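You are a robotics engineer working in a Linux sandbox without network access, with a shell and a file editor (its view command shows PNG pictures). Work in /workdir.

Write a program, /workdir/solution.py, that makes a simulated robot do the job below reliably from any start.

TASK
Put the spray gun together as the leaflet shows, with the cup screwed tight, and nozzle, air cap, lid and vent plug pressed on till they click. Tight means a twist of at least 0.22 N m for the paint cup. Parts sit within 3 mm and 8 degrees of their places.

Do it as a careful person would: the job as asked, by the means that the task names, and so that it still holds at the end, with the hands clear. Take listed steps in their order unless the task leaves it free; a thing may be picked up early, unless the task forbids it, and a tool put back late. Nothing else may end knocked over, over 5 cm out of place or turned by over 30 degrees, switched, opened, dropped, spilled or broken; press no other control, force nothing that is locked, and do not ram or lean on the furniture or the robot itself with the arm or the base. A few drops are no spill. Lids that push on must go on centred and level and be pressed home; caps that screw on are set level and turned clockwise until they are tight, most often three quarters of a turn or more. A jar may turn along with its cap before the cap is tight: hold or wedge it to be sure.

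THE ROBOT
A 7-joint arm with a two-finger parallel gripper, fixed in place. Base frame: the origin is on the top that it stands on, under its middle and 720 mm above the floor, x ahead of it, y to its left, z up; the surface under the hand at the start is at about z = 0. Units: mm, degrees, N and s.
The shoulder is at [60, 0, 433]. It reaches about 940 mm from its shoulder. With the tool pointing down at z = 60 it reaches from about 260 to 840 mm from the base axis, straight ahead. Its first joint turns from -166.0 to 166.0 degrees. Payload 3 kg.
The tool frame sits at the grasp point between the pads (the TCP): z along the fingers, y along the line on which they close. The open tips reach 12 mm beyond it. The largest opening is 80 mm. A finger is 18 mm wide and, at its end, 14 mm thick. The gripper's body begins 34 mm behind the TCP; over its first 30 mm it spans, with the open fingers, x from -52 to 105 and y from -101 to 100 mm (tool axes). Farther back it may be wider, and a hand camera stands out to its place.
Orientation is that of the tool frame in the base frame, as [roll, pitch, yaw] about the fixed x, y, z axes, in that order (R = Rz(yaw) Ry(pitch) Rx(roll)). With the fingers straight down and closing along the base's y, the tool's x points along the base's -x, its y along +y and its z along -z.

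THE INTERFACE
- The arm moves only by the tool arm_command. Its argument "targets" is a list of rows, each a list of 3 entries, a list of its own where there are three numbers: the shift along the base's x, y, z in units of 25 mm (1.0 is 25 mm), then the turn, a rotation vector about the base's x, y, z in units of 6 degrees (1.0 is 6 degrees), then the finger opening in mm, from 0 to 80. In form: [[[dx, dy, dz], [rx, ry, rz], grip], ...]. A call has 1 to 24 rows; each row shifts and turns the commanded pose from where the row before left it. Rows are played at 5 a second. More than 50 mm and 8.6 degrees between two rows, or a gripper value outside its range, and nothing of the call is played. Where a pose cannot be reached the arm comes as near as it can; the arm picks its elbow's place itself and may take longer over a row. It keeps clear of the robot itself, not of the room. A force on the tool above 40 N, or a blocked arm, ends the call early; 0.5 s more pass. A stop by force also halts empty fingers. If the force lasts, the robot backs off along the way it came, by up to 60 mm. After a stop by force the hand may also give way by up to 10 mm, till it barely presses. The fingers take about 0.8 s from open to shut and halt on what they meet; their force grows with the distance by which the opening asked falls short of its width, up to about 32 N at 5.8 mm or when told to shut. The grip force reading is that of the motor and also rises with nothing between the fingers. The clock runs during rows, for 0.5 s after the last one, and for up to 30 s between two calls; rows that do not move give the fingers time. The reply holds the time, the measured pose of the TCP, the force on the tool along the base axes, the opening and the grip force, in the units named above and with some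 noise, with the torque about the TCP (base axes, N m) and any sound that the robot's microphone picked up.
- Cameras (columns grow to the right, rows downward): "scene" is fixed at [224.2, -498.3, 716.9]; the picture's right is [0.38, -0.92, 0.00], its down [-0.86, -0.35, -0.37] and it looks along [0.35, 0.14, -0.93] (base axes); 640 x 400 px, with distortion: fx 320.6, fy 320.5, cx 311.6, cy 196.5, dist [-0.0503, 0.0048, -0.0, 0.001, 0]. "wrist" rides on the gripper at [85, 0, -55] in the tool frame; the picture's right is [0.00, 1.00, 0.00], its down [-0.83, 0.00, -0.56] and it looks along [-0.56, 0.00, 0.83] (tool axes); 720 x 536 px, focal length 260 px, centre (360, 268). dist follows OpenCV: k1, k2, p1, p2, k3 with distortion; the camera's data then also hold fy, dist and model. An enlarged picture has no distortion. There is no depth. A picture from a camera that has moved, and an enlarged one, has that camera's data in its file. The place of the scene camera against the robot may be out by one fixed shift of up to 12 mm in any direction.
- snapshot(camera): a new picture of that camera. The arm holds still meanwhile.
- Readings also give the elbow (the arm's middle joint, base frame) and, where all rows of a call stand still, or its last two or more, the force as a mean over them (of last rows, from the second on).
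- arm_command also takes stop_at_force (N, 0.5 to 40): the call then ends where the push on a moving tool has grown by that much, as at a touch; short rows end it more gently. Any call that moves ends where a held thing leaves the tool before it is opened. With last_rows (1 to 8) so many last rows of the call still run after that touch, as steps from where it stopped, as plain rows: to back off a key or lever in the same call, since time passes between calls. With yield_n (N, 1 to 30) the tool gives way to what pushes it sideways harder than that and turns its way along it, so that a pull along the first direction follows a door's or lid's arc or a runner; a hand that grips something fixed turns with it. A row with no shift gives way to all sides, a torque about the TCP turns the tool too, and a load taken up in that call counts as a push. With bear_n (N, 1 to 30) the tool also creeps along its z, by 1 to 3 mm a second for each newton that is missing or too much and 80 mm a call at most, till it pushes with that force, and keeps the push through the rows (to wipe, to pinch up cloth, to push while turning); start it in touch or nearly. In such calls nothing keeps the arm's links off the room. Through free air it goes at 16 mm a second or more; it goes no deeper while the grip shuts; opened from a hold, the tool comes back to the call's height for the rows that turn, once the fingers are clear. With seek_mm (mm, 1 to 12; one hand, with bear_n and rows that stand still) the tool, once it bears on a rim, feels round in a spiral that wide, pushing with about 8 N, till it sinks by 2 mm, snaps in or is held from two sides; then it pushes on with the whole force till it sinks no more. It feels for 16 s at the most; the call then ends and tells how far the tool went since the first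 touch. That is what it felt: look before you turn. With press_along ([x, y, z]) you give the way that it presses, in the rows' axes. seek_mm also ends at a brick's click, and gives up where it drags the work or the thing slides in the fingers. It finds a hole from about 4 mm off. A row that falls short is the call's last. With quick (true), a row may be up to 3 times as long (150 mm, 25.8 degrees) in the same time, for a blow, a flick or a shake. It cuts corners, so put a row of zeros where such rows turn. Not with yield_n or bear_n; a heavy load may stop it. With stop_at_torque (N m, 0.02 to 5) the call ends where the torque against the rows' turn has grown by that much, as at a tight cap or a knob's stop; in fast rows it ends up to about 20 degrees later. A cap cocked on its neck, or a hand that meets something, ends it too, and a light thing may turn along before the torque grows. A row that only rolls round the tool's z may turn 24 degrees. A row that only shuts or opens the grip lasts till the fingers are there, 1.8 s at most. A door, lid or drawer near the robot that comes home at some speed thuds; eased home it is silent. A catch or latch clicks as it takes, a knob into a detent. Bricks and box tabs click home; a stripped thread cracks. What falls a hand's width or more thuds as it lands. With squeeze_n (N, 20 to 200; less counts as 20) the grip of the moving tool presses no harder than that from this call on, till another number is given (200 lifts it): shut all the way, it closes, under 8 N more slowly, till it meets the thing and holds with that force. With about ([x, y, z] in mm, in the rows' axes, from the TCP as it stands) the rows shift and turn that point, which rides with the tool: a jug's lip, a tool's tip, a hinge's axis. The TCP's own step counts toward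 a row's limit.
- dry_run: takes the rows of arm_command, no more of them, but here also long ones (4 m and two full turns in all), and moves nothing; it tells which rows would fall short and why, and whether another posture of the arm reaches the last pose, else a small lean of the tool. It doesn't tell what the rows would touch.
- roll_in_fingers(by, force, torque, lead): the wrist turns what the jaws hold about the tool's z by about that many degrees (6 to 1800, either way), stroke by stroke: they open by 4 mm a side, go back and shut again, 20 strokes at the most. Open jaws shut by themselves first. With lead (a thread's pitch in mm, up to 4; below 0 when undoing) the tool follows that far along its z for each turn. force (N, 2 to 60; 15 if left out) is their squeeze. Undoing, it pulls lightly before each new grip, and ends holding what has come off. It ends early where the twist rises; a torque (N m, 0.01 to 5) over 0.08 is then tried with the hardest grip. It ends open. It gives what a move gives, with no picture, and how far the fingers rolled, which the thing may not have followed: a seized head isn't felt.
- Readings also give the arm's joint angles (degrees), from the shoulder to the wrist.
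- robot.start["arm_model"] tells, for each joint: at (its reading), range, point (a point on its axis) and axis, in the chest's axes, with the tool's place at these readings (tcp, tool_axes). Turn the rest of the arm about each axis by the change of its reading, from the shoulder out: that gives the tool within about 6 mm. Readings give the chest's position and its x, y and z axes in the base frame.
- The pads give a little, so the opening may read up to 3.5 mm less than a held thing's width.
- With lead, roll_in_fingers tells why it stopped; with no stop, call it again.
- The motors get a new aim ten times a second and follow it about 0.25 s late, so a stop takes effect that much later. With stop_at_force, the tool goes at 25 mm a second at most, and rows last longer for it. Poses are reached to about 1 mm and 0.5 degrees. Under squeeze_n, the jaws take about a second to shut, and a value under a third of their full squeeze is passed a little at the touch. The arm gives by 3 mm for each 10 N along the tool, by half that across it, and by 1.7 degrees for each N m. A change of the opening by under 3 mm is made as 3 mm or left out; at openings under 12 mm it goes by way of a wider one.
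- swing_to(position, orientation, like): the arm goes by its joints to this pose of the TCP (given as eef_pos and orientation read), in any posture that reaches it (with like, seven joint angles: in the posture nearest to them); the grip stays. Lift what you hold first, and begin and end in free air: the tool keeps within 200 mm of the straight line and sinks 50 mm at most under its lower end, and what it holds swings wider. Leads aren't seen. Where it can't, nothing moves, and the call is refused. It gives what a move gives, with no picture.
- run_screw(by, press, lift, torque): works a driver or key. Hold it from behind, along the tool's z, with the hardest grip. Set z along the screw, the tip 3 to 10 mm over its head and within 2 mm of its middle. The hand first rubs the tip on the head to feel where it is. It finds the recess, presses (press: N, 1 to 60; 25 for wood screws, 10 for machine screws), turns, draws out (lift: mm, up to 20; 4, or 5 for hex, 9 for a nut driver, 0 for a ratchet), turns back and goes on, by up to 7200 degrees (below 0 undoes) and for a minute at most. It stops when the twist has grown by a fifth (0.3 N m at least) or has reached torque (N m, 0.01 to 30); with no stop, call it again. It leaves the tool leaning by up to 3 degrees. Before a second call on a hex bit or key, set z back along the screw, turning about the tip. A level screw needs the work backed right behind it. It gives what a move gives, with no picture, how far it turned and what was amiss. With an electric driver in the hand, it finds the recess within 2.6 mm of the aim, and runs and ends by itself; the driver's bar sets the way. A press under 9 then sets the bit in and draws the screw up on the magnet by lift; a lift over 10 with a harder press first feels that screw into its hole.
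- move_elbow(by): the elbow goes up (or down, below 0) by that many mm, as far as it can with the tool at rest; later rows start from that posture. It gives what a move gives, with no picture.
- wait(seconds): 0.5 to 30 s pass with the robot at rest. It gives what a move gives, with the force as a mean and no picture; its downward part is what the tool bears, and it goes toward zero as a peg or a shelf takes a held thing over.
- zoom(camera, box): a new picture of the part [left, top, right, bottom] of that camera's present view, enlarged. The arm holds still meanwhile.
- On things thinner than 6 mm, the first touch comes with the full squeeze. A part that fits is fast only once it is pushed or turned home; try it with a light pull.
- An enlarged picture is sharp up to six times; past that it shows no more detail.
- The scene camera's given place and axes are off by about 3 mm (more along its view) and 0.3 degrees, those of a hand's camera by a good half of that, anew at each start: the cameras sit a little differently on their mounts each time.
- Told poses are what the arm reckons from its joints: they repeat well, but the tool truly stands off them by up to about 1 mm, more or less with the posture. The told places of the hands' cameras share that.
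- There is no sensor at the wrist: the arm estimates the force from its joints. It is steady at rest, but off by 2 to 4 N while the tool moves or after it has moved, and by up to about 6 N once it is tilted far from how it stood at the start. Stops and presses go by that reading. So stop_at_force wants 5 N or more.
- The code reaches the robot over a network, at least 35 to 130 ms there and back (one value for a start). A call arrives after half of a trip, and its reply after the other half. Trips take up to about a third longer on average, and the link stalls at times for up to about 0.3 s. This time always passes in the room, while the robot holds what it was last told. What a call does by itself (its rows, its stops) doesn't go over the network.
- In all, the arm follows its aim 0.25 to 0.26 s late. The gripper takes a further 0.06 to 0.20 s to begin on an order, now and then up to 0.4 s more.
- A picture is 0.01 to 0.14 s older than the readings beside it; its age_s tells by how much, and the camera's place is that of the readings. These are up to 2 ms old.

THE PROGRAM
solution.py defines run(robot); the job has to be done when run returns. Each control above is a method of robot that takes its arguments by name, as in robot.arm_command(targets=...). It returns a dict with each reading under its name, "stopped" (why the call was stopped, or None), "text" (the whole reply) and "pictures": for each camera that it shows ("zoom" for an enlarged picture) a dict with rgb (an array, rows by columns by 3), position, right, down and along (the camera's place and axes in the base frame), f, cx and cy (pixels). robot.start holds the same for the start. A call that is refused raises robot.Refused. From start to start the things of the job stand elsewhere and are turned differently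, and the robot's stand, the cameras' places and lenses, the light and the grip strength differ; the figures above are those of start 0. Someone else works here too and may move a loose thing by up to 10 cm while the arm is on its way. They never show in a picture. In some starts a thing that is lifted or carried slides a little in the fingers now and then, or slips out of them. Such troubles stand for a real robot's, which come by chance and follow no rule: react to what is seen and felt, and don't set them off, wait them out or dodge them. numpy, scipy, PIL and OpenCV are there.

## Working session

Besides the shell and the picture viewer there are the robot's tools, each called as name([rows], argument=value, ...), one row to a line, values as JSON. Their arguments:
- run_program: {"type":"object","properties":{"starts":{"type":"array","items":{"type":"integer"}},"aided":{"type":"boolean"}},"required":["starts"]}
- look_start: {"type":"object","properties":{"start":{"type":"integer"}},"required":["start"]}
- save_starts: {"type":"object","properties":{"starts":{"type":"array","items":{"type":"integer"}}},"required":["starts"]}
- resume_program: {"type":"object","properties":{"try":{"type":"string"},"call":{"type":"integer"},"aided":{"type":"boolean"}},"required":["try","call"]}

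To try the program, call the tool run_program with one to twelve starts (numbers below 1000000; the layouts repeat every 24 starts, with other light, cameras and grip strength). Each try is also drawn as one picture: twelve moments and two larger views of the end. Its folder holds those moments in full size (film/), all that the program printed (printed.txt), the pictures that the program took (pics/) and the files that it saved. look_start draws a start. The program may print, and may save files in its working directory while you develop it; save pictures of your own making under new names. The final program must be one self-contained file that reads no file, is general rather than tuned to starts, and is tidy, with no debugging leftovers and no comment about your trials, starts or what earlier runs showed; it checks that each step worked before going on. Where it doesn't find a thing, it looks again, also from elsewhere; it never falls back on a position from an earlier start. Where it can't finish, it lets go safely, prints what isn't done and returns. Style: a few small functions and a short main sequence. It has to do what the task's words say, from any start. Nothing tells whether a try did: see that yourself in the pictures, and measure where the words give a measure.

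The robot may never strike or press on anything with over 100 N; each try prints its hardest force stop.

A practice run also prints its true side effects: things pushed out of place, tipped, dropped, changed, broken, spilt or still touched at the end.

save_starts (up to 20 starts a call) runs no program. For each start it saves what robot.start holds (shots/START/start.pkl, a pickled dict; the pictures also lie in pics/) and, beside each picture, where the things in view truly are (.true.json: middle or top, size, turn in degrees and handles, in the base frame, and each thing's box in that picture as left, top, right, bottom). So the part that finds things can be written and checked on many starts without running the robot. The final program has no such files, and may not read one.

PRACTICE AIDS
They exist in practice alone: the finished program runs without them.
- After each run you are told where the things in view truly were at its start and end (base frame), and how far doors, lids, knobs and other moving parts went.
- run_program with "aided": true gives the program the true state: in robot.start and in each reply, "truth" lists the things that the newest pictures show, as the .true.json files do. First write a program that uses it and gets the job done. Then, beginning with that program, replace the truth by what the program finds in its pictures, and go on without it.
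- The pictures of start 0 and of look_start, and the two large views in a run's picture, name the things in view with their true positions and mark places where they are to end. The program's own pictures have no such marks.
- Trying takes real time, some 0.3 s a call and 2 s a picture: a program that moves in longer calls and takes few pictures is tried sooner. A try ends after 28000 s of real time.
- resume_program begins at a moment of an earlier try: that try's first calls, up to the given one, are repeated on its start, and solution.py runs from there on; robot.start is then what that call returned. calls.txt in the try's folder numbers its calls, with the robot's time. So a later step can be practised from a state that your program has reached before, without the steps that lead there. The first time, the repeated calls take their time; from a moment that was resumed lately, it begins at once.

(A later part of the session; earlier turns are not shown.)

```bash
cd /workdir; cat src/10_geometry.py src/30_room.py src/38_bench.py src/39_parts.py
```

```text
"""Put the spray gun together: nozzle, air cap, strainer, seal, cup, sieve, lid, vent plug.

Units are mm, N and degrees (joint angles in radians). A pose is a 4 x 4 matrix.
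"""
from collections import Counter, namedtuple
from copy import copy
from functools import cached_property
from operator import itemgetter

import cv2
import numpy as np
from scipy.linalg import block_diag
from scipy.spatial.transform import Rotation

X, Y, Z = np.eye(3)
BASE = np.eye(4)


class Trouble(Exception):
    """A step did not go as planned."""


class NoWay(Trouble):
    """The arm finds no way to a place."""


# ---------------------------------------------------------------- geometry

def norm(v):
    return np.linalg.norm(v, axis=-1)


def unit(v):
    v = np.asarray(v, float)
    return v / np.maximum(norm(v), 1e-9)[..., None]


def heading(degrees):
    return np.array([np.cos(np.radians(degrees)), np.sin(np.radians(degrees)), 0.0])


def angle_between(a, b):
    return np.degrees(np.arccos(np.clip((unit(a) * unit(b)).sum(-1), -1, 1)))


def shift(offset):
    pose = np.eye(4)
    pose[:3, 3] = offset
    return pose


def spin(axis, degrees):
    pose = np.eye(4)
    pose[:3, :3] = Rotation.from_rotvec(np.multiply(axis, degrees), degrees=True).as_matrix()
    return pose


def frame(origin, z, x=None):
    """The pose at origin with this z axis, and its x axis as near to x as can be."""
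    z = unit(z)
    if x is None or norm(np.cross(z, x)) < 1e-6:
        x = X if abs(z[0]) < 0.9 else Y
    y = unit(np.cross(z, x))
    pose = shift(origin)
    pose[:3, :3] = np.column_stack([np.cross(y, z), y, z])
    return pose


def inverse(pose):
    return np.linalg.inv(pose)


def carry(pose, points):
    """Points given in the pose's frame, in the outer frame."""
    return np.asarray(points, float) @ pose[:3, :3].T + pose[:3, 3]


def local(pose, points):
    """Points of the outer frame, in the pose's frame."""
    return (np.asarray(points, float) - pose[:3, 3]) @ pose[:3, :3]


def difference(start, end):
    """The shift and the rotation vector (degrees) that lead from one pose to the other."""
    turn = Rotation.from_matrix(end[:3, :3] @ start[:3, :3].T).as_rotvec(degrees=True)
    return end[:3, 3] - start[:3, 3], turn


def moved(pose, move, turn):
    """The pose, shifted and turned about its own origin by a rotation vector (degrees)."""
    return shift(pose[:3, 3] + move) @ spin(turn, 1) @ shift(-pose[:3, 3]) @ pose


def in_steps(start, end, step, turn):
    """The poses after start on the straight way to end, at most step mm and turn degrees apart."""
    move, rotation = difference(start, end)
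    count = int(max(norm(move) / step, norm(rotation) / turn)) + 1
    return [moved(start, move * k / count, rotation * k / count) for k in range(1, count + 1)]


def grid(*values):
    return np.stack(np.meshgrid(*values, indexing="ij"), -1).reshape(-1, len(values)).astype(float)


# ---------------------------------------------------------------- obstacles and paths

Block = namedtuple("Block", "pose half round")


def box(pose, low, high):
    low, high = np.array(low, float), np.array(high, float)
    return Block(pose @ shift((low + high) / 2), (high - low) / 2, False)


def rod(pose, start, end, radius):
    start, end = np.array(start, float), np.array(end, float)
    return Block(pose @ frame((start + end) / 2, end - start), np.array([radius, radius, norm(end - start) / 2]), True)


def block_distance(block, points):
    p = np.abs(local(block.pose, points))
    if block.round:
        over = np.column_stack([np.hypot(p[:, 0], p[:, 1]), p[:, 2]]) - block.half[1:]
    else:
        over = p - block.half
    return norm(np.maximum(over, 0)) + np.minimum(over.max(1), 0)


def gap_to(blocks, centres, radii, far=40.0):
    """For each set of balls (sets, balls, 3), its clearance from the blocks, up to far."""
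    points, radii = centres.reshape(-1, 3), np.tile(radii, len(centres))
    low, high = (points - radii[:, None] - far).T.copy(), (points + radii[:, None] + far).T.copy()
    gaps = np.full(len(points), far)
    for block in blocks:
        middle, extent = block.pose[:3, 3], np.abs(block.pose[:3, :3]) @ block.half
        near = np.flatnonzero(low[2] < middle[2] + extent[2])
        for k in range(3):
            near = near[(low[k, near] < middle[k] + extent[k]) & (high[k, near] > middle[k] - extent[k])]
        if len(near):
            gaps[near] = np.minimum(gaps[near], block_distance(block, points[near]) - radii[near])
    return gaps.reshape(len(centres), -1).min(1)


def shadowed(eye, points, blocks):
    """Which points lie behind one of the blocks, seen from the eye."""
    hidden = np.zeros(len(points), bool)
    for block in blocks:
        start, ends = local(block.pose, eye), local(block.pose, points)
        with np.errstate(divide="ignore", invalid="ignore"):
            times = (np.array([-block.half, block.half])[:, None] - start) / (ends - start)
        enter, leave = times.min(0).max(1), times.max(0).min(1)
        hidden |= (enter < leave) & (leave > 0) & (enter < 1)
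    return hidden


STAND = [box(BASE, (-198, -130, 72), (149, 219, 101)), rod(BASE, (10, 0, 0), (10, 0, 75), 115),
         rod(BASE, (-160, 172, 100), (-160, 172, 1300), 28), rod(BASE, (-160, 172, 100), (-160, 172, 116), 46),
         rod(BASE, (60, 0, 100), (60, 0, 240), 72), box(BASE, (-98, -92, 100), (70, 92, 200))]
CLUTTER_HEIGHT = 40.0


class Room:
    """Everything that the arm has to keep clear of, as named lists of blocks."""

    def __init__(self, scene_camera):
        self.things = {"stand": STAND, "table": [box(BASE, (-2000, -2000, -200), (2000, 2000, 0))],
                       "scene camera": [box(shift(scene_camera), (-45, -45, -35), (45, 45, 400))]}
        self.random = np.random.default_rng(0)

    def blocks(self, without=()):
        return [block for name, blocks in self.things.items() if name not in without for block in blocks]

    def tool_gap(self, poses, balls, without=()):
        """The clearance of balls that ride on the tool, for an array of tool poses."""
        if not len(poses):
            return np.zeros(0)
        centres = np.einsum("nij,kj->nki", poses[:, :3, :3], balls[:, :3]) + poses[:, None, :3, 3]
        return gap_to(self.blocks(without), centres, balls[:, 3], far=15.0)

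    def arm_gap(self, postures, tool_balls, with_tool=True):
        """The clearance of the arm from the room and from itself, for an array of postures."""
        links = link_balls(postures, tool_balls)

        def joined(*which):
            return np.concatenate([links[k][0] for k in which], 1), np.concatenate([links[k][1] for k in which])

        def apart(one, other):
            return (norm(one[0][:, :, None] - other[0][:, None]) - one[1][:, None] - other[1]).min((1, 2))

        big = tool_balls[:, 3] > 10
        hand = links[6][0][:, big], links[6][1][big]
        gaps = [gap_to(self.blocks(), *joined(2, 3, 4, 5)) - LINK_MARGIN,
                apart(joined(4, 5), joined(0, 1)), apart(hand, joined(0, 1, 2, 3)) - 5,
                apart(hand, (links[4][0][:, :4], links[4][1][:4])) + 10]
        if with_tool:
            gaps.append(gap_to(self.blocks(), *links[6]))
        return np.min(gaps, 0)

    def route(self, start, goal, tool_balls):
        """Postures between which the arm can swing freely from start to goal, or None."""
        def gap(postures):
            axes, origins = link_frames(postures)
            lowest = (axes[6][:, 2] @ tool_balls[:, :3].T - tool_balls[:, 3]).min(1) + origins[6][:, 2]
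            return np.minimum(self.arm_gap(postures, tool_balls), np.maximum(lowest - CLUTTER_HEIGHT, 3))

        at_ends = gap(np.array([start, goal]))

        def free(a, b):
            steps = np.linspace(a, b, int(np.degrees(np.abs(b - a).max()) / 1.5) + 2)
            from_ends = np.degrees(np.abs(steps[:, None] - [start, goal]).max(2))
            needed = np.minimum(18.0, (at_ends - 1.5 + 0.5 * from_ends).min(1))
            return all((gap(steps[k]) >= needed[k]).all() for k in (slice(2, None, 5), slice(None)) if len(steps[k]))

        path = [start, goal] if free(start, goal) else self.grow_trees(start, goal, free)
        if path is None:
            return None
        short = [0]
        while short[-1] < len(path) - 1:
            here = short[-1]
            short.append(next(k for k in range(len(path) - 1, here, -1) if k == here + 1 or free(path[here], path[k])))
        return [path[k] for k in short]

    def grow_trees(self, start, goal, free):
        """Grow a tree of postures from each end until the two meet."""
        trees = [[[start]], [[goal]]]
        for count in range(1, 700):
            own, other = trees[count % 2], trees[1 - count % 2]
            aim = start + self.random.random() * (goal - start) + self.random.normal(0, 0.35 + count / 500, 7)
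            aim = np.clip(aim, JOINT_RANGE[:, 0] + 0.08, JOINT_RANGE[:, 1] - 0.08)
            branch = min(own, key=lambda b: norm(b[-1] - aim))
            new = branch[-1] + unit(aim - branch[-1]) * min(norm(aim - branch[-1]), self.random.uniform(0.2, 0.9))
            if not free(branch[-1], new):
                continue
            own.append(branch + [new])
            for meeting in sorted(other, key=lambda b: norm(b[-1] - new))[:2]:
                if free(new, meeting[-1]):
                    path = own[-1] + meeting[::-1]
                    return path if count % 2 == 0 else path[::-1]
        return None

    def low_way(self, start, end, turn, tool_balls):
        """Tool poses from start to end, turning as given and no higher than the things in between ask for, or None."""
        move = end[:3, 3] - start[:3, 3]
        shares = np.linspace(0, 1, int(max(norm(move[:2]) / 19, norm(turn) / 6)) + 2)
        poses = np.array([moved(start, share * move, share * turn) for share in shares])
        poses[:, 2, 3] = CLUTTER_HEIGHT - (poses[:, 2, :3] @ tool_balls[:, :3].T - tool_balls[:, 3]).min(1)
        blocked = np.arange(len(poses))
        for _ in range(35):
            blocked = blocked[self.tool_gap(poses[blocked], tool_balls) < 14]
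            poses[blocked, 2, 3] += 10
        heights = np.concatenate([[start[2, 3]], poses[:, 2, 3], [end[2, 3]]])
        apart = np.abs(np.arange(len(heights)) - np.arange(1, len(heights) - 1)[:, None])
        poses[:, 2, 3] = (heights - 18 * np.maximum(apart - 1, 0)).max(1)
        way = [start] + [pose for a, b in zip([start, *poses], [*poses, end]) for pose in in_steps(a, b, 27, 7)]
        gaps = self.tool_gap(np.array(way), tool_balls)
        return way if gaps.min() > min(6, gaps[0], gaps[-1]) - 1 else None

    def postures_along(self, poses, tool_balls, first=None):
        """The postures from which straight moves lead through the poses, the postures they end in, and their costs."""
        first = postures = postures_for(poses[0]) if first is None else first
        costs = strain(first)
        for k, pose in enumerate(poses):
            if not len(postures):
                break
            after, there = follow(postures, pose) if k else (postures, True)
            gaps = self.arm_gap(after, tool_balls, with_tool=False)
            good = there & (joint_room(after) > 2.5) & (gaps > 0) & (np.abs(after - postures).max(1) < 0.8)
            costs = np.maximum(costs, strain(after) + np.maximum(0, 1 - gaps / 20))
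            first, postures, costs = first[good], after[good], costs[good]
        return first, postures, costs


def is_gentle(start, goal):
    """Whether the tool stays near the straight line in a swing from one posture to the other."""
    tool = link_frames(np.linspace(start, goal, 13))[1][6]
    straight = np.linspace(tool[0], tool[-1], 13)
    return norm(tool - straight).max() < 110 and tool[:, 2].min() > straight[:, 2].min() - 25


# ---------------------------------------------------------------- the bench round the gun

def gun_blocks(gun):
    blocks = [rod(gun @ BARREL, (0, 0, start), (0, 0, end), radius) for start, end, radius in
              ((-98, 30, 12), (23.5, 30, 21.5), (30, 37.5, 17.4), (37.5, 46, 13.5))]
    return blocks + [
        rod(gun, (0, 0, 125), (0, 0, 146.3), 14), rod(gun, (0, 0, 146), (0, 0, 160), 9.5),
        rod(gun, (-47, 0, 125), (-47, -26, 125), 8), box(gun, (-94, -4, 135), (-57, 4, 163)),
        box(gun @ shift((-56, 0, 120)) @ spin(Y, 14), (-14, -11, -92), (14, 11, 0)),
        box(gun, (-38, -5, 50), (-17, 5, 115)), box(gun, (-96, -19, 0), (-60, 16, 34))]


def fixture_blocks(gun):
    """The gun's foot plate, the jig with its peg and the tray with its rails."""
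    blocks = [box(gun, (-123, -40, 0), (37, 40, 5)), box(gun, (-350, -80, 0), (-190, 40, 18)),
              rod(gun, (-270, -55, 18), (-270, -55, 26), 12.5), rod(gun, (-270, -55, 26), (-270, -55, 35), 8),
              box(gun, (175, -55, 0), (325, 15, 18))]
    blocks += [rod(gun, (x, y, 5), (x, y, 9), 6) for x in (-111, 26) for y in (-30, 30)]
    return blocks + [box(gun, (200, -31, 18), (230, -9, 21)), box(gun, (270, -35, 18), (310, -5, 21))]


class Bench:
    """The gun and the fixed things round it."""

    def __init__(self, room, gun):
        self.gun = gun = frame(gun[:3, 3] * [1, 1, 0], Z, gun[:3, 0])
        self.fixtures = fixture_blocks(gun)
        room.things.update(gun=gun_blocks(gun), fixtures=self.fixtures, wall=[box(gun, (-2000, 435, 0), (2000, 900, 2000))])

    def on_table(self, points):
        p = local(self.gun, points)
        return (np.abs(p[..., 0] - 10) < 670) & (p[..., 1] > -395) & (p[..., 1] < 430)

    def height_under(self, point):
        """The height of the table, or of the fixture on it, at a point."""
        tops = [block.pose[2, 3] + block.half[2] for block in self.fixtures
                if block_distance(block, [(point[0], point[1], block.pose[2, 3])])[0] < 0]
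        return max(tops, default=0.0) + 0.5


def leaflet_blocks(foot):
    return [box(foot @ spin(X, -27), (-216, -5, -5), (216, 25, 303)), box(foot, (-216, 120, 0), (216, 205, 255)),
            box(foot, (-216, 60, 0), (216, 130, 125))]


# ---------------------------------------------------------------- the parts

Grasp = namedtuple("Grasp", "cost held")
PAD_MIDDLE, PAD_HALF = 3.2 * Z, 8.8

# A part's place in the gun's frame, and distances from there along its axis: where it is clear of all that is on
# the gun, where it meets its socket, how near it stays on by itself, and how near the grip can bring it.
Seat = namedtuple("Seat", "pose clear meets stays proud")

# How the fingers press a part home: the height of the face they bear on, and their opening.
Press = namedtuple("Press", "face opening")


class Part:
    """A part of the gun. Its frame has the origin at the end that goes on first, and z back along its axis.

    tilts are the angles from upright at which it can rest. band is the (from, to, radius) stretch where the fingers
    hold it. leans are the best angle between the fingers and the way it goes on, and the largest at which the hand
    camera still sees it go on.
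    """

    def __init__(self, name, outline, tilts, band, leans, seat, press=None, clicks=False, horns=False):
        self.name, self.tilts, self.band, self.leans, self.seat, self.press = name, tilts, band, leans, seat, press
        self.shape, self.clicks = Shape([Lathe(outline)]), clicks
        self.outline = np.array(outline + [(3, 35)] * horns, float)
        (self.radius, self.length), self.width = self.outline.max(0), 2 * band[2]
        self.size = 0.75 * np.hypot(self.radius, self.length / 2)
        self.cloud = self.shape.lathes[0].surface(self.size / 28)
        self.cloud = self.cloud[self.cloud[:, 2] < 22.1] if horns else self.cloud
        self.rolls = (0, 180) if horns else range(0, 360, 15)
        self.slices = [(26, 35, 15.5)] * horns
        for a, b in zip(outline, outline[1:]):
            steps = np.linspace(a, b, int(abs(b[0] - a[0]) / 4) + 2)
            self.slices += [(p[1], q[1], max(p[0], q[0])) for p, q in zip(steps, steps[1:]) if q[1] > p[1]]

    def middle(self, pose):
        return carry(pose, (0, 0, self.length / 2))

    def corners(self, pose, margin=0.0):
        sides = [-self.radius - margin, self.radius + margin]
        return carry(pose, grid(sides, sides, [-margin, self.length + margin]))

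    def blocks(self, pose):
        return [rod(pose, (0, 0, low), (0, 0, high), radius) for low, high, radius in self.slices]

    @cached_property
    def skin(self):
        """Points round its outside."""
        rings = {(h, radius) for low, high, radius in self.slices for h in np.linspace(low, high, int((high - low) / 12) + 2)}
        return np.array([radius * heading(angle) + h * Z for h, radius in rings for angle in range(0, 360, 15)])

    def balls(self, pose):
        return np.column_stack([carry(pose, self.skin[::2]), np.zeros(len(self.skin) // 2)])

    def lying(self, tilt):
        """Its pose at that tilt on a level surface through the origin, with its middle on the z axis."""
        axis = carry(spin(Y, tilt), Z)
        return frame(-axis * X * self.length / 2 - Z * (self.outline @ [-axis[0], axis[2]]).min(), axis, Y)

    @cached_property
    def grasps(self):
        """For each lean of the fingers, the ways to hold it, the best first. The fingers close along its x."""
        low, high, radius = self.band
        half, found = (high - low) / 2, {}
        offsets = grid(np.arange(-half - 11, half + 11, max(0.4, half / 8)), np.arange(-9, 9.1, 1.0))
        for lean in np.arange(-135, 136, 7.5):
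            aside, _, ahead = spin(Y, lean)[:3, :3].T
            middles = offsets @ [ahead, aside]
            band = middles[:, None] + np.linspace(-half, half, 90)[:, None] * ahead
            touching = np.abs(band).max(2) < PAD_HALF - 0.4
            touch = touching.mean(1) * 2 * half / min(2 * half, 14)
            off_middle = norm((band * touching[..., None]).sum(1)) / np.maximum(touching.sum(1), 1)
            costs = 5 * np.maximum(0, 1 - touch) + (off_middle / 7) ** 2 + (offsets[:, 0] / max(half, 20)) ** 2 / 3
            found[lean] = [Grasp(costs[k], frame(PAD_MIDDLE + middles[k] + (low + half) * ahead, -ahead, Y))
                           for k in np.argsort(costs) if touch[k] > 0.5]
        return found


def upright(height):
    return shift((0, 0, height))


NOZZLE = Part(
    "nozzle", [(0, 0), (4, 0), (5, 1), (5, 7.8), (9.35, 7.8), (9.35, 18.65), (6.9, 18.65), (2.05, 21.2), (1.75, 25.75),
               (0, 25.75)],
    (0, 57, 90, 137), (8, 18.6, 9.4), (-90, 60), Seat(BARREL @ upright(38.2), 8, 8, 5.6, 3), Press(18.65, 14), clicks=True)
CAP = Part(
    "air cap", [(13.6, 22), (13.6, 1), (14.6, 0), (17.2, 0), (17.2, 22.05), (16.9, 26.1), (2.8, 26.1), (2.8, 22)],
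    (0, 90, 147), (1, 25, 17.2), (-90, 15), Seat(BARREL @ upright(38), 26, 8, 5.5, 0), Press(35, 14), clicks=True, horns=True)
STRAINER = Part(
    "strainer", [(0, 0), (5.7, 0), (5.7, 11.5), (8.5, 11.5), (8.5, 13.3), (5.45, 13.3), (5.45, 37.5), (0, 37.5)],
    (0, 97, 180), (14, 37.5, 5.5), (0, 75), Seat(upright(149.2), 11.5, 11.5, 5, 0))
SEAL = Part(
    "seal", [(9.9, 4.5), (9.9, 0), (14.5, 0), (14.5, 4.5), (9.9, 4.5)],
    (0, 90), (0, 4.5, 14.5), (0, 60), Seat(upright(146.5), 41, 15, 11.5, 1), Press(4.5, 22))
CUP = Part(
    "cup", [(10.9, 20), (10.9, 0), (14.6, 0), (14.6, 20.2), (25.1, 32.9), (25.1, 81.9), (22.8, 81.9), (22.8, 34)],
    (0, 72, 90, 180), (34, 81, 25.1), (60, 105), Seat(upright(151), 36, 11, 6.5, 4))
SIEVE = Part(
    "sieve", [(0, 0), (16.5, 0), (21, 18), (24.8, 18), (24.8, 20), (19.45, 20), (14.75, 2.2), (4.5, 2.2), (4.5, 31.8),
              (0, 31.8)],
    (0, 65, 150, 180), (21.5, 31.8, 4.5), (0, 60), Seat(upright(215), 18, 10, 5, 0))
LID = Part(
    "lid", [(25.3, 8), (25.3, 0), (28.4, 0), (28.4, 10), (8.5, 31.2), (8.5, 36.1), (4.9, 36.1), (3.9, 35.1), (3.9, 28)],
    (0, 127, 180), (0, 10, 28.4), (0, 75), Seat(upright(225), 23, 11, 5.5, 0), Press(36.1, 3), clicks=True)
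PLUG = Part(
    "vent plug", [(0, 0), (2.6, 0), (3.55, 1), (3.55, 8), (7.85, 8), (7.85, 19.8), (0, 19.8)],
    (0, 58, 90, 180), (8, 19.8, 7.9), (45, 75), Seat(upright(253.1), 8, 8, 5.0, 3), Press(19.8, 3), clicks=True)
PARTS = [NOZZLE, CAP, STRAINER, SEAL, CUP, SIEVE, LID, PLUG]

# The two square horns on the face of the air cap.
HORN_CORNERS = grid((9.2, 14.8), (-3.1, 3.1), (27.3, 33.9))
HORNS = Shape(lines=[carry(side, (a, b)) for side in (BASE, spin(Z, 180)) for a in HORN_CORNERS for b in HORN_CORNERS
                     if (a < b).sum() == 1 and (a <= b).all()],
              blocks=[box(side, (9.5, -2.8, 26), (14.5, 2.8, 33.6)) for side in (BASE, spin(Z, 180))], screens=CAP.shape.lathes)
```

```bash
cd /workdir; cat src/40_arm.py src/65_handling.py
```

```text
# ---------------------------------------------------------------- the arm

MOUNT = frame((85, 0, -55), (-0.5623, 0, 0.8269), Y)
LENS = (259.6, 360.0, 268.0)
PICTURE_SIZE = np.array([720, 536])


def tool_for_view(target, look, up, distance):
    """The tool pose at which the hand camera sees the target in the part of its picture that the hand leaves free."""
    camera = frame(target - unit(look) * distance, look, np.cross(up, look)) @ spin(X, -10)
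    return camera @ inverse(MOUNT)


class Arm:
    """Moves the robot and keeps its latest readings.

    part is what it holds, held that part's pose in the tool frame, offers how often it was brought to the gun so held.
    """

    def __init__(self, robot, room):
        self.robot, self.room = robot, room
        self.opening, self.heard, self.table_colour = 80.0, "", TABLE_COLOUR
        self.part, self.held, self.offers = None, None, 0
        self.read(robot.start)
        self.aim = self.pose
        self.told_mount = inverse(self.pose) @ Picture(robot.start["pictures"]["wrist"]).pose
        self.mount = self.told_mount

    def read(self, reply):
        self.pose = shift(reply["eef_pos"])
        self.pose[:3, :3] = Rotation.from_euler("xyz", reply["orientation"], degrees=True).as_matrix()
        self.posture = np.radians(reply["joint angles"])
        self.width = reply["gripper_width"]
        self.force = np.array(reply["ft_force"], float)

    def call(self, control, **arguments):
        try:
            reply = getattr(self.robot, control)(**arguments)
        except self.robot.Refused as refusal:
            raise NoWay(f"{control} was refused: {refusal}") from None
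        self.heard += "".join(line for line in reply.get("text", "").splitlines() if line.startswith("heard"))
        if "eef_pos" in reply:
            self.read(reply)
        if reply.get("stopped") or control in ("swing_to", "roll_in_fingers"):
            self.aim = self.pose
        if self.part and (self.width < 3 or "left the tool" in (reply.get("stopped") or "")):
            self.part = None
            raise Trouble("it is not in the fingers")
        return reply

    def balls(self):
        return np.vstack([hand_balls(self.width), self.part.balls(self.held)]) if self.part else hand_balls(self.width)

    def play(self, rows, **options):
        """Play rows of any number; gives the reason if they were stopped."""
        for first in range(0, len(rows), 24):
            stopped = self.call("arm_command", targets=rows[first:first + 24], **options)["stopped"]
            if stopped:
                return stopped
        return None

    def trace(self, poses, **options):
        """Move the arm's aim through poses, a row for each."""
        steps = [difference(a, b) for a, b in zip([self.aim, *poses], poses)]
        self.aim = poses[-1]
        return self.play([[(move / 25).tolist(), (turn / 6).tolist(), self.opening] for move, turn in steps], **options)

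    def line(self, pose, step=25.0, turn=7.0, **options):
        """Move the arm's aim straight to a pose, by at most step mm and turn degrees a row."""
        return self.trace(in_steps(self.aim, pose, step, turn), **options)

    def move(self, pose, step=25.0, **options):
        """Move straight to a pose through what should be free air."""
        for allowed in (2.5, 6.0):
            stopped = self.line(pose, step, **options)
            if stopped:
                raise Trouble("a move was stopped: " + stopped)
            if norm(self.pose[:3, 3] - pose[:3, 3]) < allowed:
                return
            self.aim = self.pose
        raise Trouble("a move fell short")

    def settle(self, pose):
        """Bring the tool exactly to a pose close by, in free air."""
        for _ in range(4):
            move, rotation = difference(self.pose, pose)
            if norm(move) < 0.3 and norm(rotation) < 0.4:
                break
            self.line(moved(self.aim, 0.7 * move, 0.7 * rotation), step=2.0, turn=2.0)

    def rest(self, count=1, **options):
        return self.play([[[0, 0, 0], [0, 0, 0], self.opening]] * count, **options)

    def push(self, direction, force, most=17.9):
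        """Go on slowly along a direction till the push has grown by that force; tells whether it did."""
        return bool(self.line(shift(most * unit(direction)) @ self.aim, step=max(0.75, most / 23.9), stop_at_force=force))

    def bear(self, direction, force, rows=3, **options):
        """Creep along a direction till the tool pushes with that force."""
        self.rest(rows, bear_n=force, press_along=unit(direction).tolist(), **options)
        self.aim = self.pose

    def grip(self, opening):
        if opening != self.opening:
            self.opening = float(opening)
            self.rest()

    def swing(self, start, goal, splits=5):
        """Swing by the joints from one posture to another; in halves if the swing is wide or the robot refuses it."""
        axes, origins = link_frames(goal[None])
        try:
            if not is_gentle(start, goal):
                raise NoWay("a swing is too wide")
            reply = self.call("swing_to", position=origins[6][0].tolist(), like=np.degrees(goal).tolist(),
                              orientation=Rotation.from_matrix(axes[6][0]).as_euler("xyz", degrees=True).tolist())
        except NoWay:
            if not splits:
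                raise
            self.swing(start, (start + goal) / 2, splits - 1)
            self.swing((start + goal) / 2, goal, splits - 1)
            return
        if reply["stopped"]:
            raise Trouble("a swing was stopped: " + reply["stopped"])

    def travel(self, pose, posture):
        """Swing to a tool pose, in this posture, round all obstacles."""
        path = self.room.route(self.posture, posture, self.balls())
        if path is None:
            raise NoWay("no free path")
        for start, goal in zip(path, path[1:]):
            self.swing(start, goal)
        if norm(self.pose[:3, 3] - pose[:3, 3]) > 5:
            raise NoWay("a swing fell short")

    def choose(self, options, balls=None, effort=40):
        """Of (cost, poses) options, the index and the first posture of the cheapest that the arm can follow."""
        balls = self.balls() if balls is None else balls
        found = []
        for index in np.argsort([cost for cost, _ in options]):
            cost, poses = options[index]
            if found and (cost > min(found)[0] or len(found) >= effort):
                break
            postures, _, costs = self.room.postures_along(poses, balls)
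            if len(postures):
                costs = cost + costs + 0.1 * norm(postures - self.posture)
                found.append((costs.min(), index, postures[np.argmin(costs)]))
        return sorted(found)

    def go_to_best(self, options):
        """Travel to the first pose of the best option that works; gives that option's index."""
        problem = NoWay("out of reach")
        for _, index, posture in self.choose(options)[:4]:
            try:
                self.travel(options[index][1][0], posture)
                return index
            except NoWay as trouble:
                problem = trouble
        raise problem

    def carry_to_best(self, options):
        """Like go_to_best, but slowly and low over the table if the arm can, since a part may slip."""
        balls, turns, found = self.balls(), [], []
        for index, (cost, poses) in enumerate(options):
            short = difference(self.pose, poses[0])[1]
            turns += [(cost + norm(turn) / 150, index, turn) for turn in (short, short - 360 * unit(short)) if norm(turn) < 250]
        for cost, index, turn in sorted(turns, key=lambda choice: choice[0])[:24]:
            if found and cost > min(found)[0] - 0.5:
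                break
            way = self.room.low_way(self.pose, options[index][1][0], turn, balls)
            ends = self.room.postures_along(way, balls, self.posture[None])[1] if way else []
            costs = self.room.postures_along(options[index][1], balls, ends)[2] if len(ends) else []
            found += [(cost + end_cost, len(found), index, way) for end_cost in costs]
        if found:
            *_, index, way = min(found)
            if self.trace(way[1:]):
                raise Trouble("it was stopped on its way")
            poses = options[index][1]
            if norm(self.pose[:3, 3] - poses[0][:3, 3]) < 5 and len(self.room.postures_along(poses, balls, self.posture[None])[0]):
                return index
        return self.go_to_best(options)

    def picture(self, points=None):
        """A picture of the hand camera at rest, enlarged so that it just holds the points."""
        self.rest()
        if points is None:
            picture = Picture(self.call("snapshot", camera="wrist")["pictures"]["wrist"])
        else:
            seen = local(self.pose @ self.mount, points)
            pixels = np.clip(LENS[0] * seen[:, :2] / np.maximum(seen[:, 2:], 20) + LENS[1:], 0, PICTURE_SIZE)
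            size = PICTURE_SIZE * np.clip(((np.ptp(pixels, axis=0) + 12) / PICTURE_SIZE).max(), 1 / 6, 1)
            corner = np.clip((pixels.min(0) + pixels.max(0) - size) / 2, 0, PICTURE_SIZE - size)
            area = np.concatenate([corner, corner + size]).round().astype(int).tolist()
            picture = Picture(self.call("zoom", camera="wrist", box=area)["pictures"]["zoom"])
        picture.tool = picture.pose @ inverse(self.told_mount)
        picture.pose = picture.tool @ self.mount
        picture.opening, picture.table_colour = self.width, self.table_colour
        return picture


# ---------------------------------------------------------------- taking parts and laying them down

def tilts_for_laying(part, pose):
    """The tilts at which to lay a part down: as it lies now, but first, if that is upside down, so that it tips over."""
    same = min(part.tilts, key=lambda tilt: abs(tilt - angle_between(pose[:3, 2], Z)))
    return [same - 90, same - 75, same - 60, same] if same > 120 else [same]


def choose_taking(job, part):
    """Plans for taking a loose part, and the goal to lay it at first if it cannot well go straight on the gun."""
    pose = job.loose[part]
    direct = plan_taking(job.arm, part, pose, seat_goal(part, job.seat(part)))
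    if direct and direct[0].cost < 8:
        return direct, None
    for tilt in tilts_for_laying(part, pose):
        goal = table_goal(job.room, job.bench, part, tilt, pose[:3, 3])
        moves = plan_taking(job.arm, part, pose, goal, loose=True)
        if moves and (not direct or moves[0].cost < direct[0].cost - 3):
            return moves, goal
    if not direct:
        raise NoWay("there is no way to take it")
    return direct, None


def hover(arm, plans):
    """Bring the open hand over a part, by the first plan that the arm can get to."""
    arm.grip(80)
    for plan in plans[:4]:
        try:
            arm.travel(hovering(plan.tool), plan.posture)
            return plan
        except NoWay as trouble:
            problem = trouble
    raise problem


def carried_along(part, before, after):
    """The shift and turn on the table that take a part from one pose to the other."""
    start, end = part.middle(before), part.middle(after)
    lying = abs(before[2, 2]) < 0.97
    turn = np.degrees(np.arctan2(np.cross(before[:3, 2], after[:3, 2])[2], before[:2, 2] @ after[:2, 2])) if lying else 0.0
    return shift([end[0], end[1], start[2]]) @ spin(Z, turn) @ shift(-start)


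def close_on(job, part, plan):
    """Go down on a part from above it, shut the fingers and lift it."""
    arm, tool = job.arm, plan.tool
    arm.grip(plan.opening)
    arm.move(backed(tool, 24), stop_at_force=12)
    arm.move(backed(tool, 5), step=5, stop_at_force=8)
    arm.settle(backed(tool, 5))
    arm.line(backed(arm.aim, -5), step=1.7, stop_at_force=7)
    if norm(arm.pose[:3, 3] - tool[:3, 3]) > 3:
        raise Trouble("the fingers met something")
    arm.grip(0)
    arm.rest()
    arm.part, arm.held = part, shift([1, 0, 1] * local(arm.pose, tool[:3, 3])) @ plan.held
    arm.offers = 0
    job.forget(part)
    arm.move(shift(LIFT * Z) @ tool, step=5)
    arm.move(hovering(tool), step=15)


def take(job, part):
    """Take a loose part; gives the goal at which to lay it down first, if any."""
    plans, goal = choose_taking(job, part)
    for _ in range(4):
        pose = job.loose[part]
        plan = hover(job.arm, plans)
        look_before_taking(job, part)
        seen = job.loose[part]
        change = carried_along(part, pose, seen)
        tool = change @ plan.tool
        expected = change @ pose
        fingers, body = least_gaps(job.room, np.array([[backed(tool, back) for back in (0, 8, 20)]]), part, plan.opening, part.width)
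        if (norm(part.middle(seen) - part.middle(pose)) < 6 and angle_between(seen[:3, 2], pose[:3, 2]) < 8
                and (part is not CAP or norm(np.cross(seen[:3, 0], expected[:3, 0])) < 0.1) and fingers > 0.2 and body > 0.5):
            close_on(job, part, plan._replace(tool=tool))
            return goal
        plans, goal = choose_taking(job, part)
    raise Trouble("it does not hold still")


def let_go(job, known):
    """Open the fingers, note where the part is left, and take the hand away."""
    arm, part = job.arm, job.arm.part
    job.note(part, arm.pose @ arm.held, known)
    arm.part = None
    arm.grip(min(80, arm.width + 9))
    arm.move(backed(arm.pose, BACK_OFF), step=11)
    arm.grip(80)


def lay_down(job, goal=None):
    """Lay the part in the hand gently on an open spot of the table."""
    arm, part = job.arm, job.arm.part
    goals = [goal] if goal else []
    goals += [table_goal(job.room, job.bench, part, tilt, arm.pose[:3, 3])
              for tilt in sorted(part.tilts, key=lambda tilt: abs(tilt - angle_between(part.seat.pose[:3, 2], Z)))]
    for drop in (0, 4, 10, 25):
        for goal in goals:
            options = ways_to_set(job.room, part, goal._replace(poses=shift(drop * Z) @ goal.poses), arm.held)
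            if arm.choose(options, effort=1):
                tool = options[arm.carry_to_best(options)][1][2]
                arm.move(shift(6 * Z) @ tool, step=5, stop_at_force=10)
                arm.line(shift(-1.5 * Z) @ tool, step=1.5, stop_at_force=6)
                let_go(job, job.loose)
                return
    raise Trouble("there is no way to lay it down")


def can_go_on(job, part):
    """Whether the fingers hold the part across its band, in a way that lets it go on the gun."""
    arm = job.arm
    lean = np.degrees(np.arctan2(-arm.held[0, 2], -arm.held[2, 2]))
    if abs(arm.width - part.width + 0.7) > 3 or abs(arm.held[1, 2]) > 0.12 or lean > part.leans[1] + 9 or arm.offers > 1:
        return False
    return bool(arm.choose(ways_to_set(job.room, part, seat_goal(part, job.seat(part)), arm.held, least=-2), effort=1))


def push_clear(job, part):
    """Push a part that cannot be taken where it lies to a more open spot."""
    arm, pose = job.arm, job.loose[part]
    arm.grip(0)
    options = [(cost - gain / 8, poses) for gain, move in sorted(open_runs(job.room, part, pose), key=lambda run: -run[0])[:12]
               for cost, poses in sorted(ways_to_push(job.room, part, pose, move), key=itemgetter(0))[:40]]
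    _, start, _, end, _ = options[arm.go_to_best(options)][1]
    arm.move(backed(start, 15), stop_at_force=10)
    arm.move(start, step=3, stop_at_force=7)
    arm.line(end, step=4, stop_at_force=8)
    job.note(part, shift((arm.pose - start)[:3, 3] * [1, 1, 0]) @ pose, job.loose)
    arm.move(backed(arm.pose, BACK_OFF), step=11)


def look_again(job, part):
    """Look closely for a loose part where it should be; tells whether it is there."""
    seen = look_closely(job, part, job.loose[part])
    job.forget(part)
    if seen:
        job.note(part, seen.pose, job.loose)
    return bool(seen)


def fetch(job, part):
    """Get a part into the fingers so that it can go on the gun."""
    for _ in range(5):
        goal = None
        if not job.arm.part:
            survey(job, [part])
            if part not in job.loose:
                raise Trouble("it was not found")
            try:
                goal = take(job, part)
            except NoWay:
                if look_again(job, part):
                    push_clear(job, part)
                    look_again(job, part)
                continue
        if look_in_hand(job) and not goal and can_go_on(job, part):
            return
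        lay_down(job, goal)
        look_again(job, part)
    raise Trouble("it could not be taken the right way")
```

```bash
cd /workdir; cat src/70_assembling.py src/80_main.py; cat tmp/t1.py
```

```text
# ---------------------------------------------------------------- putting parts on the gun

TIGHT = 0.33
PITCH = 1.5

# The tries at a socket: how far to aim aside, and how widely to feel round. Parts that click would tip while feeling.
STRAIGHT_TRIES = [(0, 0), (1.8, 0), (-1.8, 0), (0, 3)]
FEELING_TRIES = [(0, 2.5), (0, 4), (0, 6)]


def feel_in(job, part, seat, seek):
    """Push the part in the fingers into its socket, feeling round for it if need be; tells whether it will stay."""
    arm, inward = job.arm, -seat[:3, 2]

    def proud():
        return local(seat, (arm.pose @ arm.held)[:3, 3])[2]

    arm.line(shift(inward * (part.seat.clear - part.seat.meets)) @ arm.aim, step=4, stop_at_force=7)
    arm.push(inward, 8, proud() + 4)
    if seek and proud() > part.seat.stays + 0.7 * bool(part.press):
        arm.bear(inward, 10, seek_mm=seek)
    for force in (15, 21, 27) if part.press else [0]:
        if force:
            arm.push(inward, force)
        seen = look_on_gun(job, part)
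        if seen is None or norm(seen[:2, 3]) > 2.5 or angle_between(seen[:3, 2], Z) > (30 if part is SEAL else 12):
            return False
        if seen[2, 3] < part.seat.stays and proud() < part.seat.stays + 1:
            return True
        if seen[2, 3] > part.seat.meets - 1.2:
            return False
    return False


def put_on(job, part):
    """Bring the part in the fingers to its socket, put it in as far as the grip can, and let go."""
    arm, seat = job.arm, job.seat(part)
    arm.offers += 1
    options = ways_to_set(job.room, part, seat_goal(part, seat), arm.held, least=-2)
    roll = inverse(seat @ upright(part.seat.proud)) @ options[arm.carry_to_best(options)][1][2] @ arm.held

    def tool_at(distance, aside=0.0):
        return shift(aside * np.cross(seat[:3, 2], arm.pose[:3, 1])) @ seat @ upright(distance) @ roll @ inverse(arm.held)

    for aside, seek in STRAIGHT_TRIES if part.clicks else FEELING_TRIES:
        arm.move(tool_at(part.seat.clear + 7), step=10)
        before = arm.held
        if not look_in_hand(job) or norm(difference(before, arm.held)[1]) > 14:
            raise Trouble("it has slipped in the fingers")
        seat, _ = look_at_seat(job, part)
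        arm.move(tool_at(part.seat.clear + 2, aside), step=4)
        arm.settle(tool_at(part.seat.clear + 2, aside))
        if feel_in(job, part, seat, seek):
            let_go(job, job.mounted)
            return
        arm.move(shift(seat[:3, 2] * (part.seat.clear + 4 - local(seat, (arm.pose @ arm.held)[:3, 3])[2])) @ arm.pose, step=5)
    arm.move(tool_at(part.seat.clear + STAND_OFF), step=10)
    raise Trouble("it does not go into its socket")


def press_home(job, part):
    """Press a part home with the fingers: with their tips from above, with their sides along the barrel."""
    arm, seat, (face, opening) = job.arm, job.seat(part), part.press
    out = seat[:3, 2]
    if out[2] > 0.5:
        touches = [frame(carry(seat, (face + 12) * Z), -Z, heading(yaw)) for yaw in range(0, 360, 15)]
    else:
        touches = [frame(carry(seat, (face + 8.8) * Z) + 3.2 * Z, -Z, side * out) for side in (1, -1)]
    start = local(seat, job.mounted[part][:3, 3])[2] + 7
    ways = [[shift(out * (start + 10) + 30 * Z) @ touch, shift(out * start) @ touch, touch] for touch in touches]
    fingers, body = least_gaps(job.room, np.array(ways), part, opening, opening)
    options = [(max(0, 1 - gap / 10), way) for way, gap, near in zip(ways, body, fingers) if gap > 2 and near > 0]
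    above, near, touch = options[arm.go_to_best(options)][1]
    arm.grip(opening)
    arm.move(shift(out * 10) @ near, step=15)
    arm.move(near, step=5)
    arm.settle(near)
    arm.push(-out, 7, start + 3)
    for force in (24, 32, 38) if part.clicks else (16, 24, 32):
        arm.push(-out, force)
        short = (arm.pose[:3, 3] - touch[:3, 3]) @ out
        if short < -2.5 or ("snap" in arm.heard if part.clicks else short < 1.0):
            break
    arm.move(shift(out * 10) @ near, step=8)
    arm.move(above)
    arm.grip(80)
    return abs(short) < (2.5 if "snap" in arm.heard else 1.3)


def screw_tight(job, part):
    """Take the cup from above and turn it clockwise till the twist says that it is tight."""
    arm, pose = job.arm, job.mounted[part]
    top = frame(carry(job.seat(part), (local(job.seat(part), pose[:3, 3])[2] + 72) * Z), -Z)
    options = [(0.0, [shift(45 * Z) @ top @ spin(Z, start)] + [top @ spin(Z, start + turn) for turn in range(0, 121, 30)])
               for start in range(0, 360, 30)]
    arm.move(options[arm.go_to_best(options)][1][1], step=5, stop_at_force=10)
    arm.grip(0)
    arm.bear(-Z, 5)
    for _ in range(6):
        stopped = arm.call("roll_in_fingers", by=720, force=30, torque=TIGHT, lead=PITCH)["stopped"]
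        arm.opening = 80.0
        if stopped:
            break
    arm.rest()
    arm.move(frame(arm.pose[:3, 3] + 55 * Z, -Z, arm.pose[:3, 0]), step=11)
    return "torque asked for" in (stopped or "")


def is_home(job, part, within):
    """Look at a part on the gun, and tell whether it sits on its seat."""
    seen = inspect(job, part)
    if seen is None:
        raise Trouble("it is not on the gun")
    return abs(seen[2, 3]) < within and angle_between(seen[:3, 2], Z) < 6


def make_fast(job, part):
    """Press or screw a part that is on the gun home, and see that it is."""
    home = is_home(job, part, 0.8 if part.press else 2.0)
    if not home or part is CUP or part.press and "snap" not in job.arm.heard:
        fast = screw_tight(job, part) if part is CUP else part.press and press_home(job, part)
        if not is_home(job, part, 1.3 if part is SEAL else 2.0) or not fast:
            raise Trouble("it is not home")
    job.note(part, job.seat(part), job.mounted)


def get_clear(job):
    """After trouble, take the hand back out into free air."""
    arm = job.arm
    if not arm.part and arm.opening == 0 and arm.width > 3:
        arm.grip(min(80, arm.width + 9))
    balls = arm.balls()
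    ways = [shift(30 * direction) for direction in (-arm.pose[:3, 2], Z, job.bench.gun[:3, 0])]
    gaps = [job.room.tool_gap(np.array([arm.pose, shift(way[:3, 3] / 3) @ arm.pose, way @ arm.pose]), balls) for way in ways]
    if gaps[0][0] < 12:
        arm.line(ways[np.argmax([gap[1:].sum() for gap in gaps])] @ arm.pose, step=5, stop_at_force=15)


def assemble(job, part):
    """Put one part on and make it fast, trying again as long as there is hope."""
    job.arm.heard = ""
    for _ in range(9):
        try:
            if not job.arm.part and part not in job.loose and norm(job.arm.pose[:3, 3] - job.seat(part)[:3, 3]) < 150:
                inspect(job, part)
            if part not in job.mounted:
                fetch(job, part)
                job.arm.heard = ""
                put_on(job, part)
            make_fast(job, part)
            return
        except Trouble as trouble:
            print(f"Trouble with the {part.name}: {trouble}.")
            get_clear(job)
    raise Trouble(f"the {part.name} would not go on")


# ---------------------------------------------------------------- the job

def learn_bench(job):
    calibrate_camera(job.arm)
    job.bench = Bench(job.room, find_gun(job.arm))
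    measure_leaflet(job)
    measure_gun(job)
    survey(job, PARTS)


def leave(job):
    """Lay down what is still in the fingers, and lift the open hand clear of the work."""
    arm = job.arm
    try:
        if arm.part:
            lay_down(job)
        arm.grip(80)
        if job.bench:
            go_to_view(arm, carry(job.bench.gun, [(0, -60, 150)]), 330)
    except Trouble as trouble:
        print(f"The hand could not be parked: {trouble}.")


def run(robot):
    job, left = Job(robot), list(PARTS)
    try:
        learn_bench(job)
        while left:
            assemble(job, left[0])
            print(f"The {left.pop(0).name} is on.")
    except Trouble as trouble:
        print(f"Stopped, as {trouble}. Not done: {', '.join(part.name for part in left)}.")
    leave(job)
exec(open('/workdir/dev/lib.py').read())
def setup(i):
    G=MOUNTS[i][1]; room=Room((224,-498,717)); arm=Arm.__new__(Arm); arm.room=room; arm.posture=np.radians([0,0,0,100,0,80,-45]); arm.width=80; arm.part=None
    bench=Bench(room,G); room.things['leaflet']=leaflet_blocks(LEAF[i]); G=bench.gun
    for p in PARTS: room.things[p.name]=p.blocks(tpose(i,p))
    return G,room,arm,bench
def desc(p,pl,pose):
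    lean=np.degrees(np.arctan2(-pl.held[0,2],-pl.held[2,2])); g=pl.tool@pl.held
    return 'c%.1f l%.0f t%.0f o%.0f sk%.0f off%.0f'%(pl.cost,lean,angle_between(pl.tool[:3,2],-Z),pl.opening-p.width,angle_between(g[:3,2],pose[:3,2]),norm(carry(g,Z*sum(p.band[:2])/2)-carry(pose,Z*sum(p.band[:2])/2)))
if __name__=='__main__':
  for i in map(int,sys.argv[1:]):
    G,room,arm,bench=setup(i)
    out=[]; T=time.time()
    for p in PARTS:
        pose=tpose(i,p); t=time.time(); plans=plan_taking(arm,p,pose,seat_goal(p,G@p.seat.pose))
        if not plans or plans[0].cost>6.5:
            o=p.name+' '+(desc(p,plans[0],pose) if plans else 'NONE')
            rest=tilts_for_laying(p,pose)[0]
            plans=plan_taking(arm,p,pose,table_goal(room,bench,p,rest,pose[:3,3]),True)
            o+=' move: '+(desc(p,plans[0],pose) if plans else 'NONE')
            if not plans:
                _,r2,a2,b2=setup(i); plans=plan_taking(a2,p,pose,table_goal(r2,b2,p,rest,pose[:3,3]),True); o+=' early: '+(desc(p,plans[0],pose) if plans else 'NONE')
            out.append(o+' %.0fs'%(time.time()-t))
        room.things[p.name]=p.blocks(G@p.seat.pose)
    print(i,'%.0fs'%(time.time()-T),' | '.join(out),flush=True)
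```

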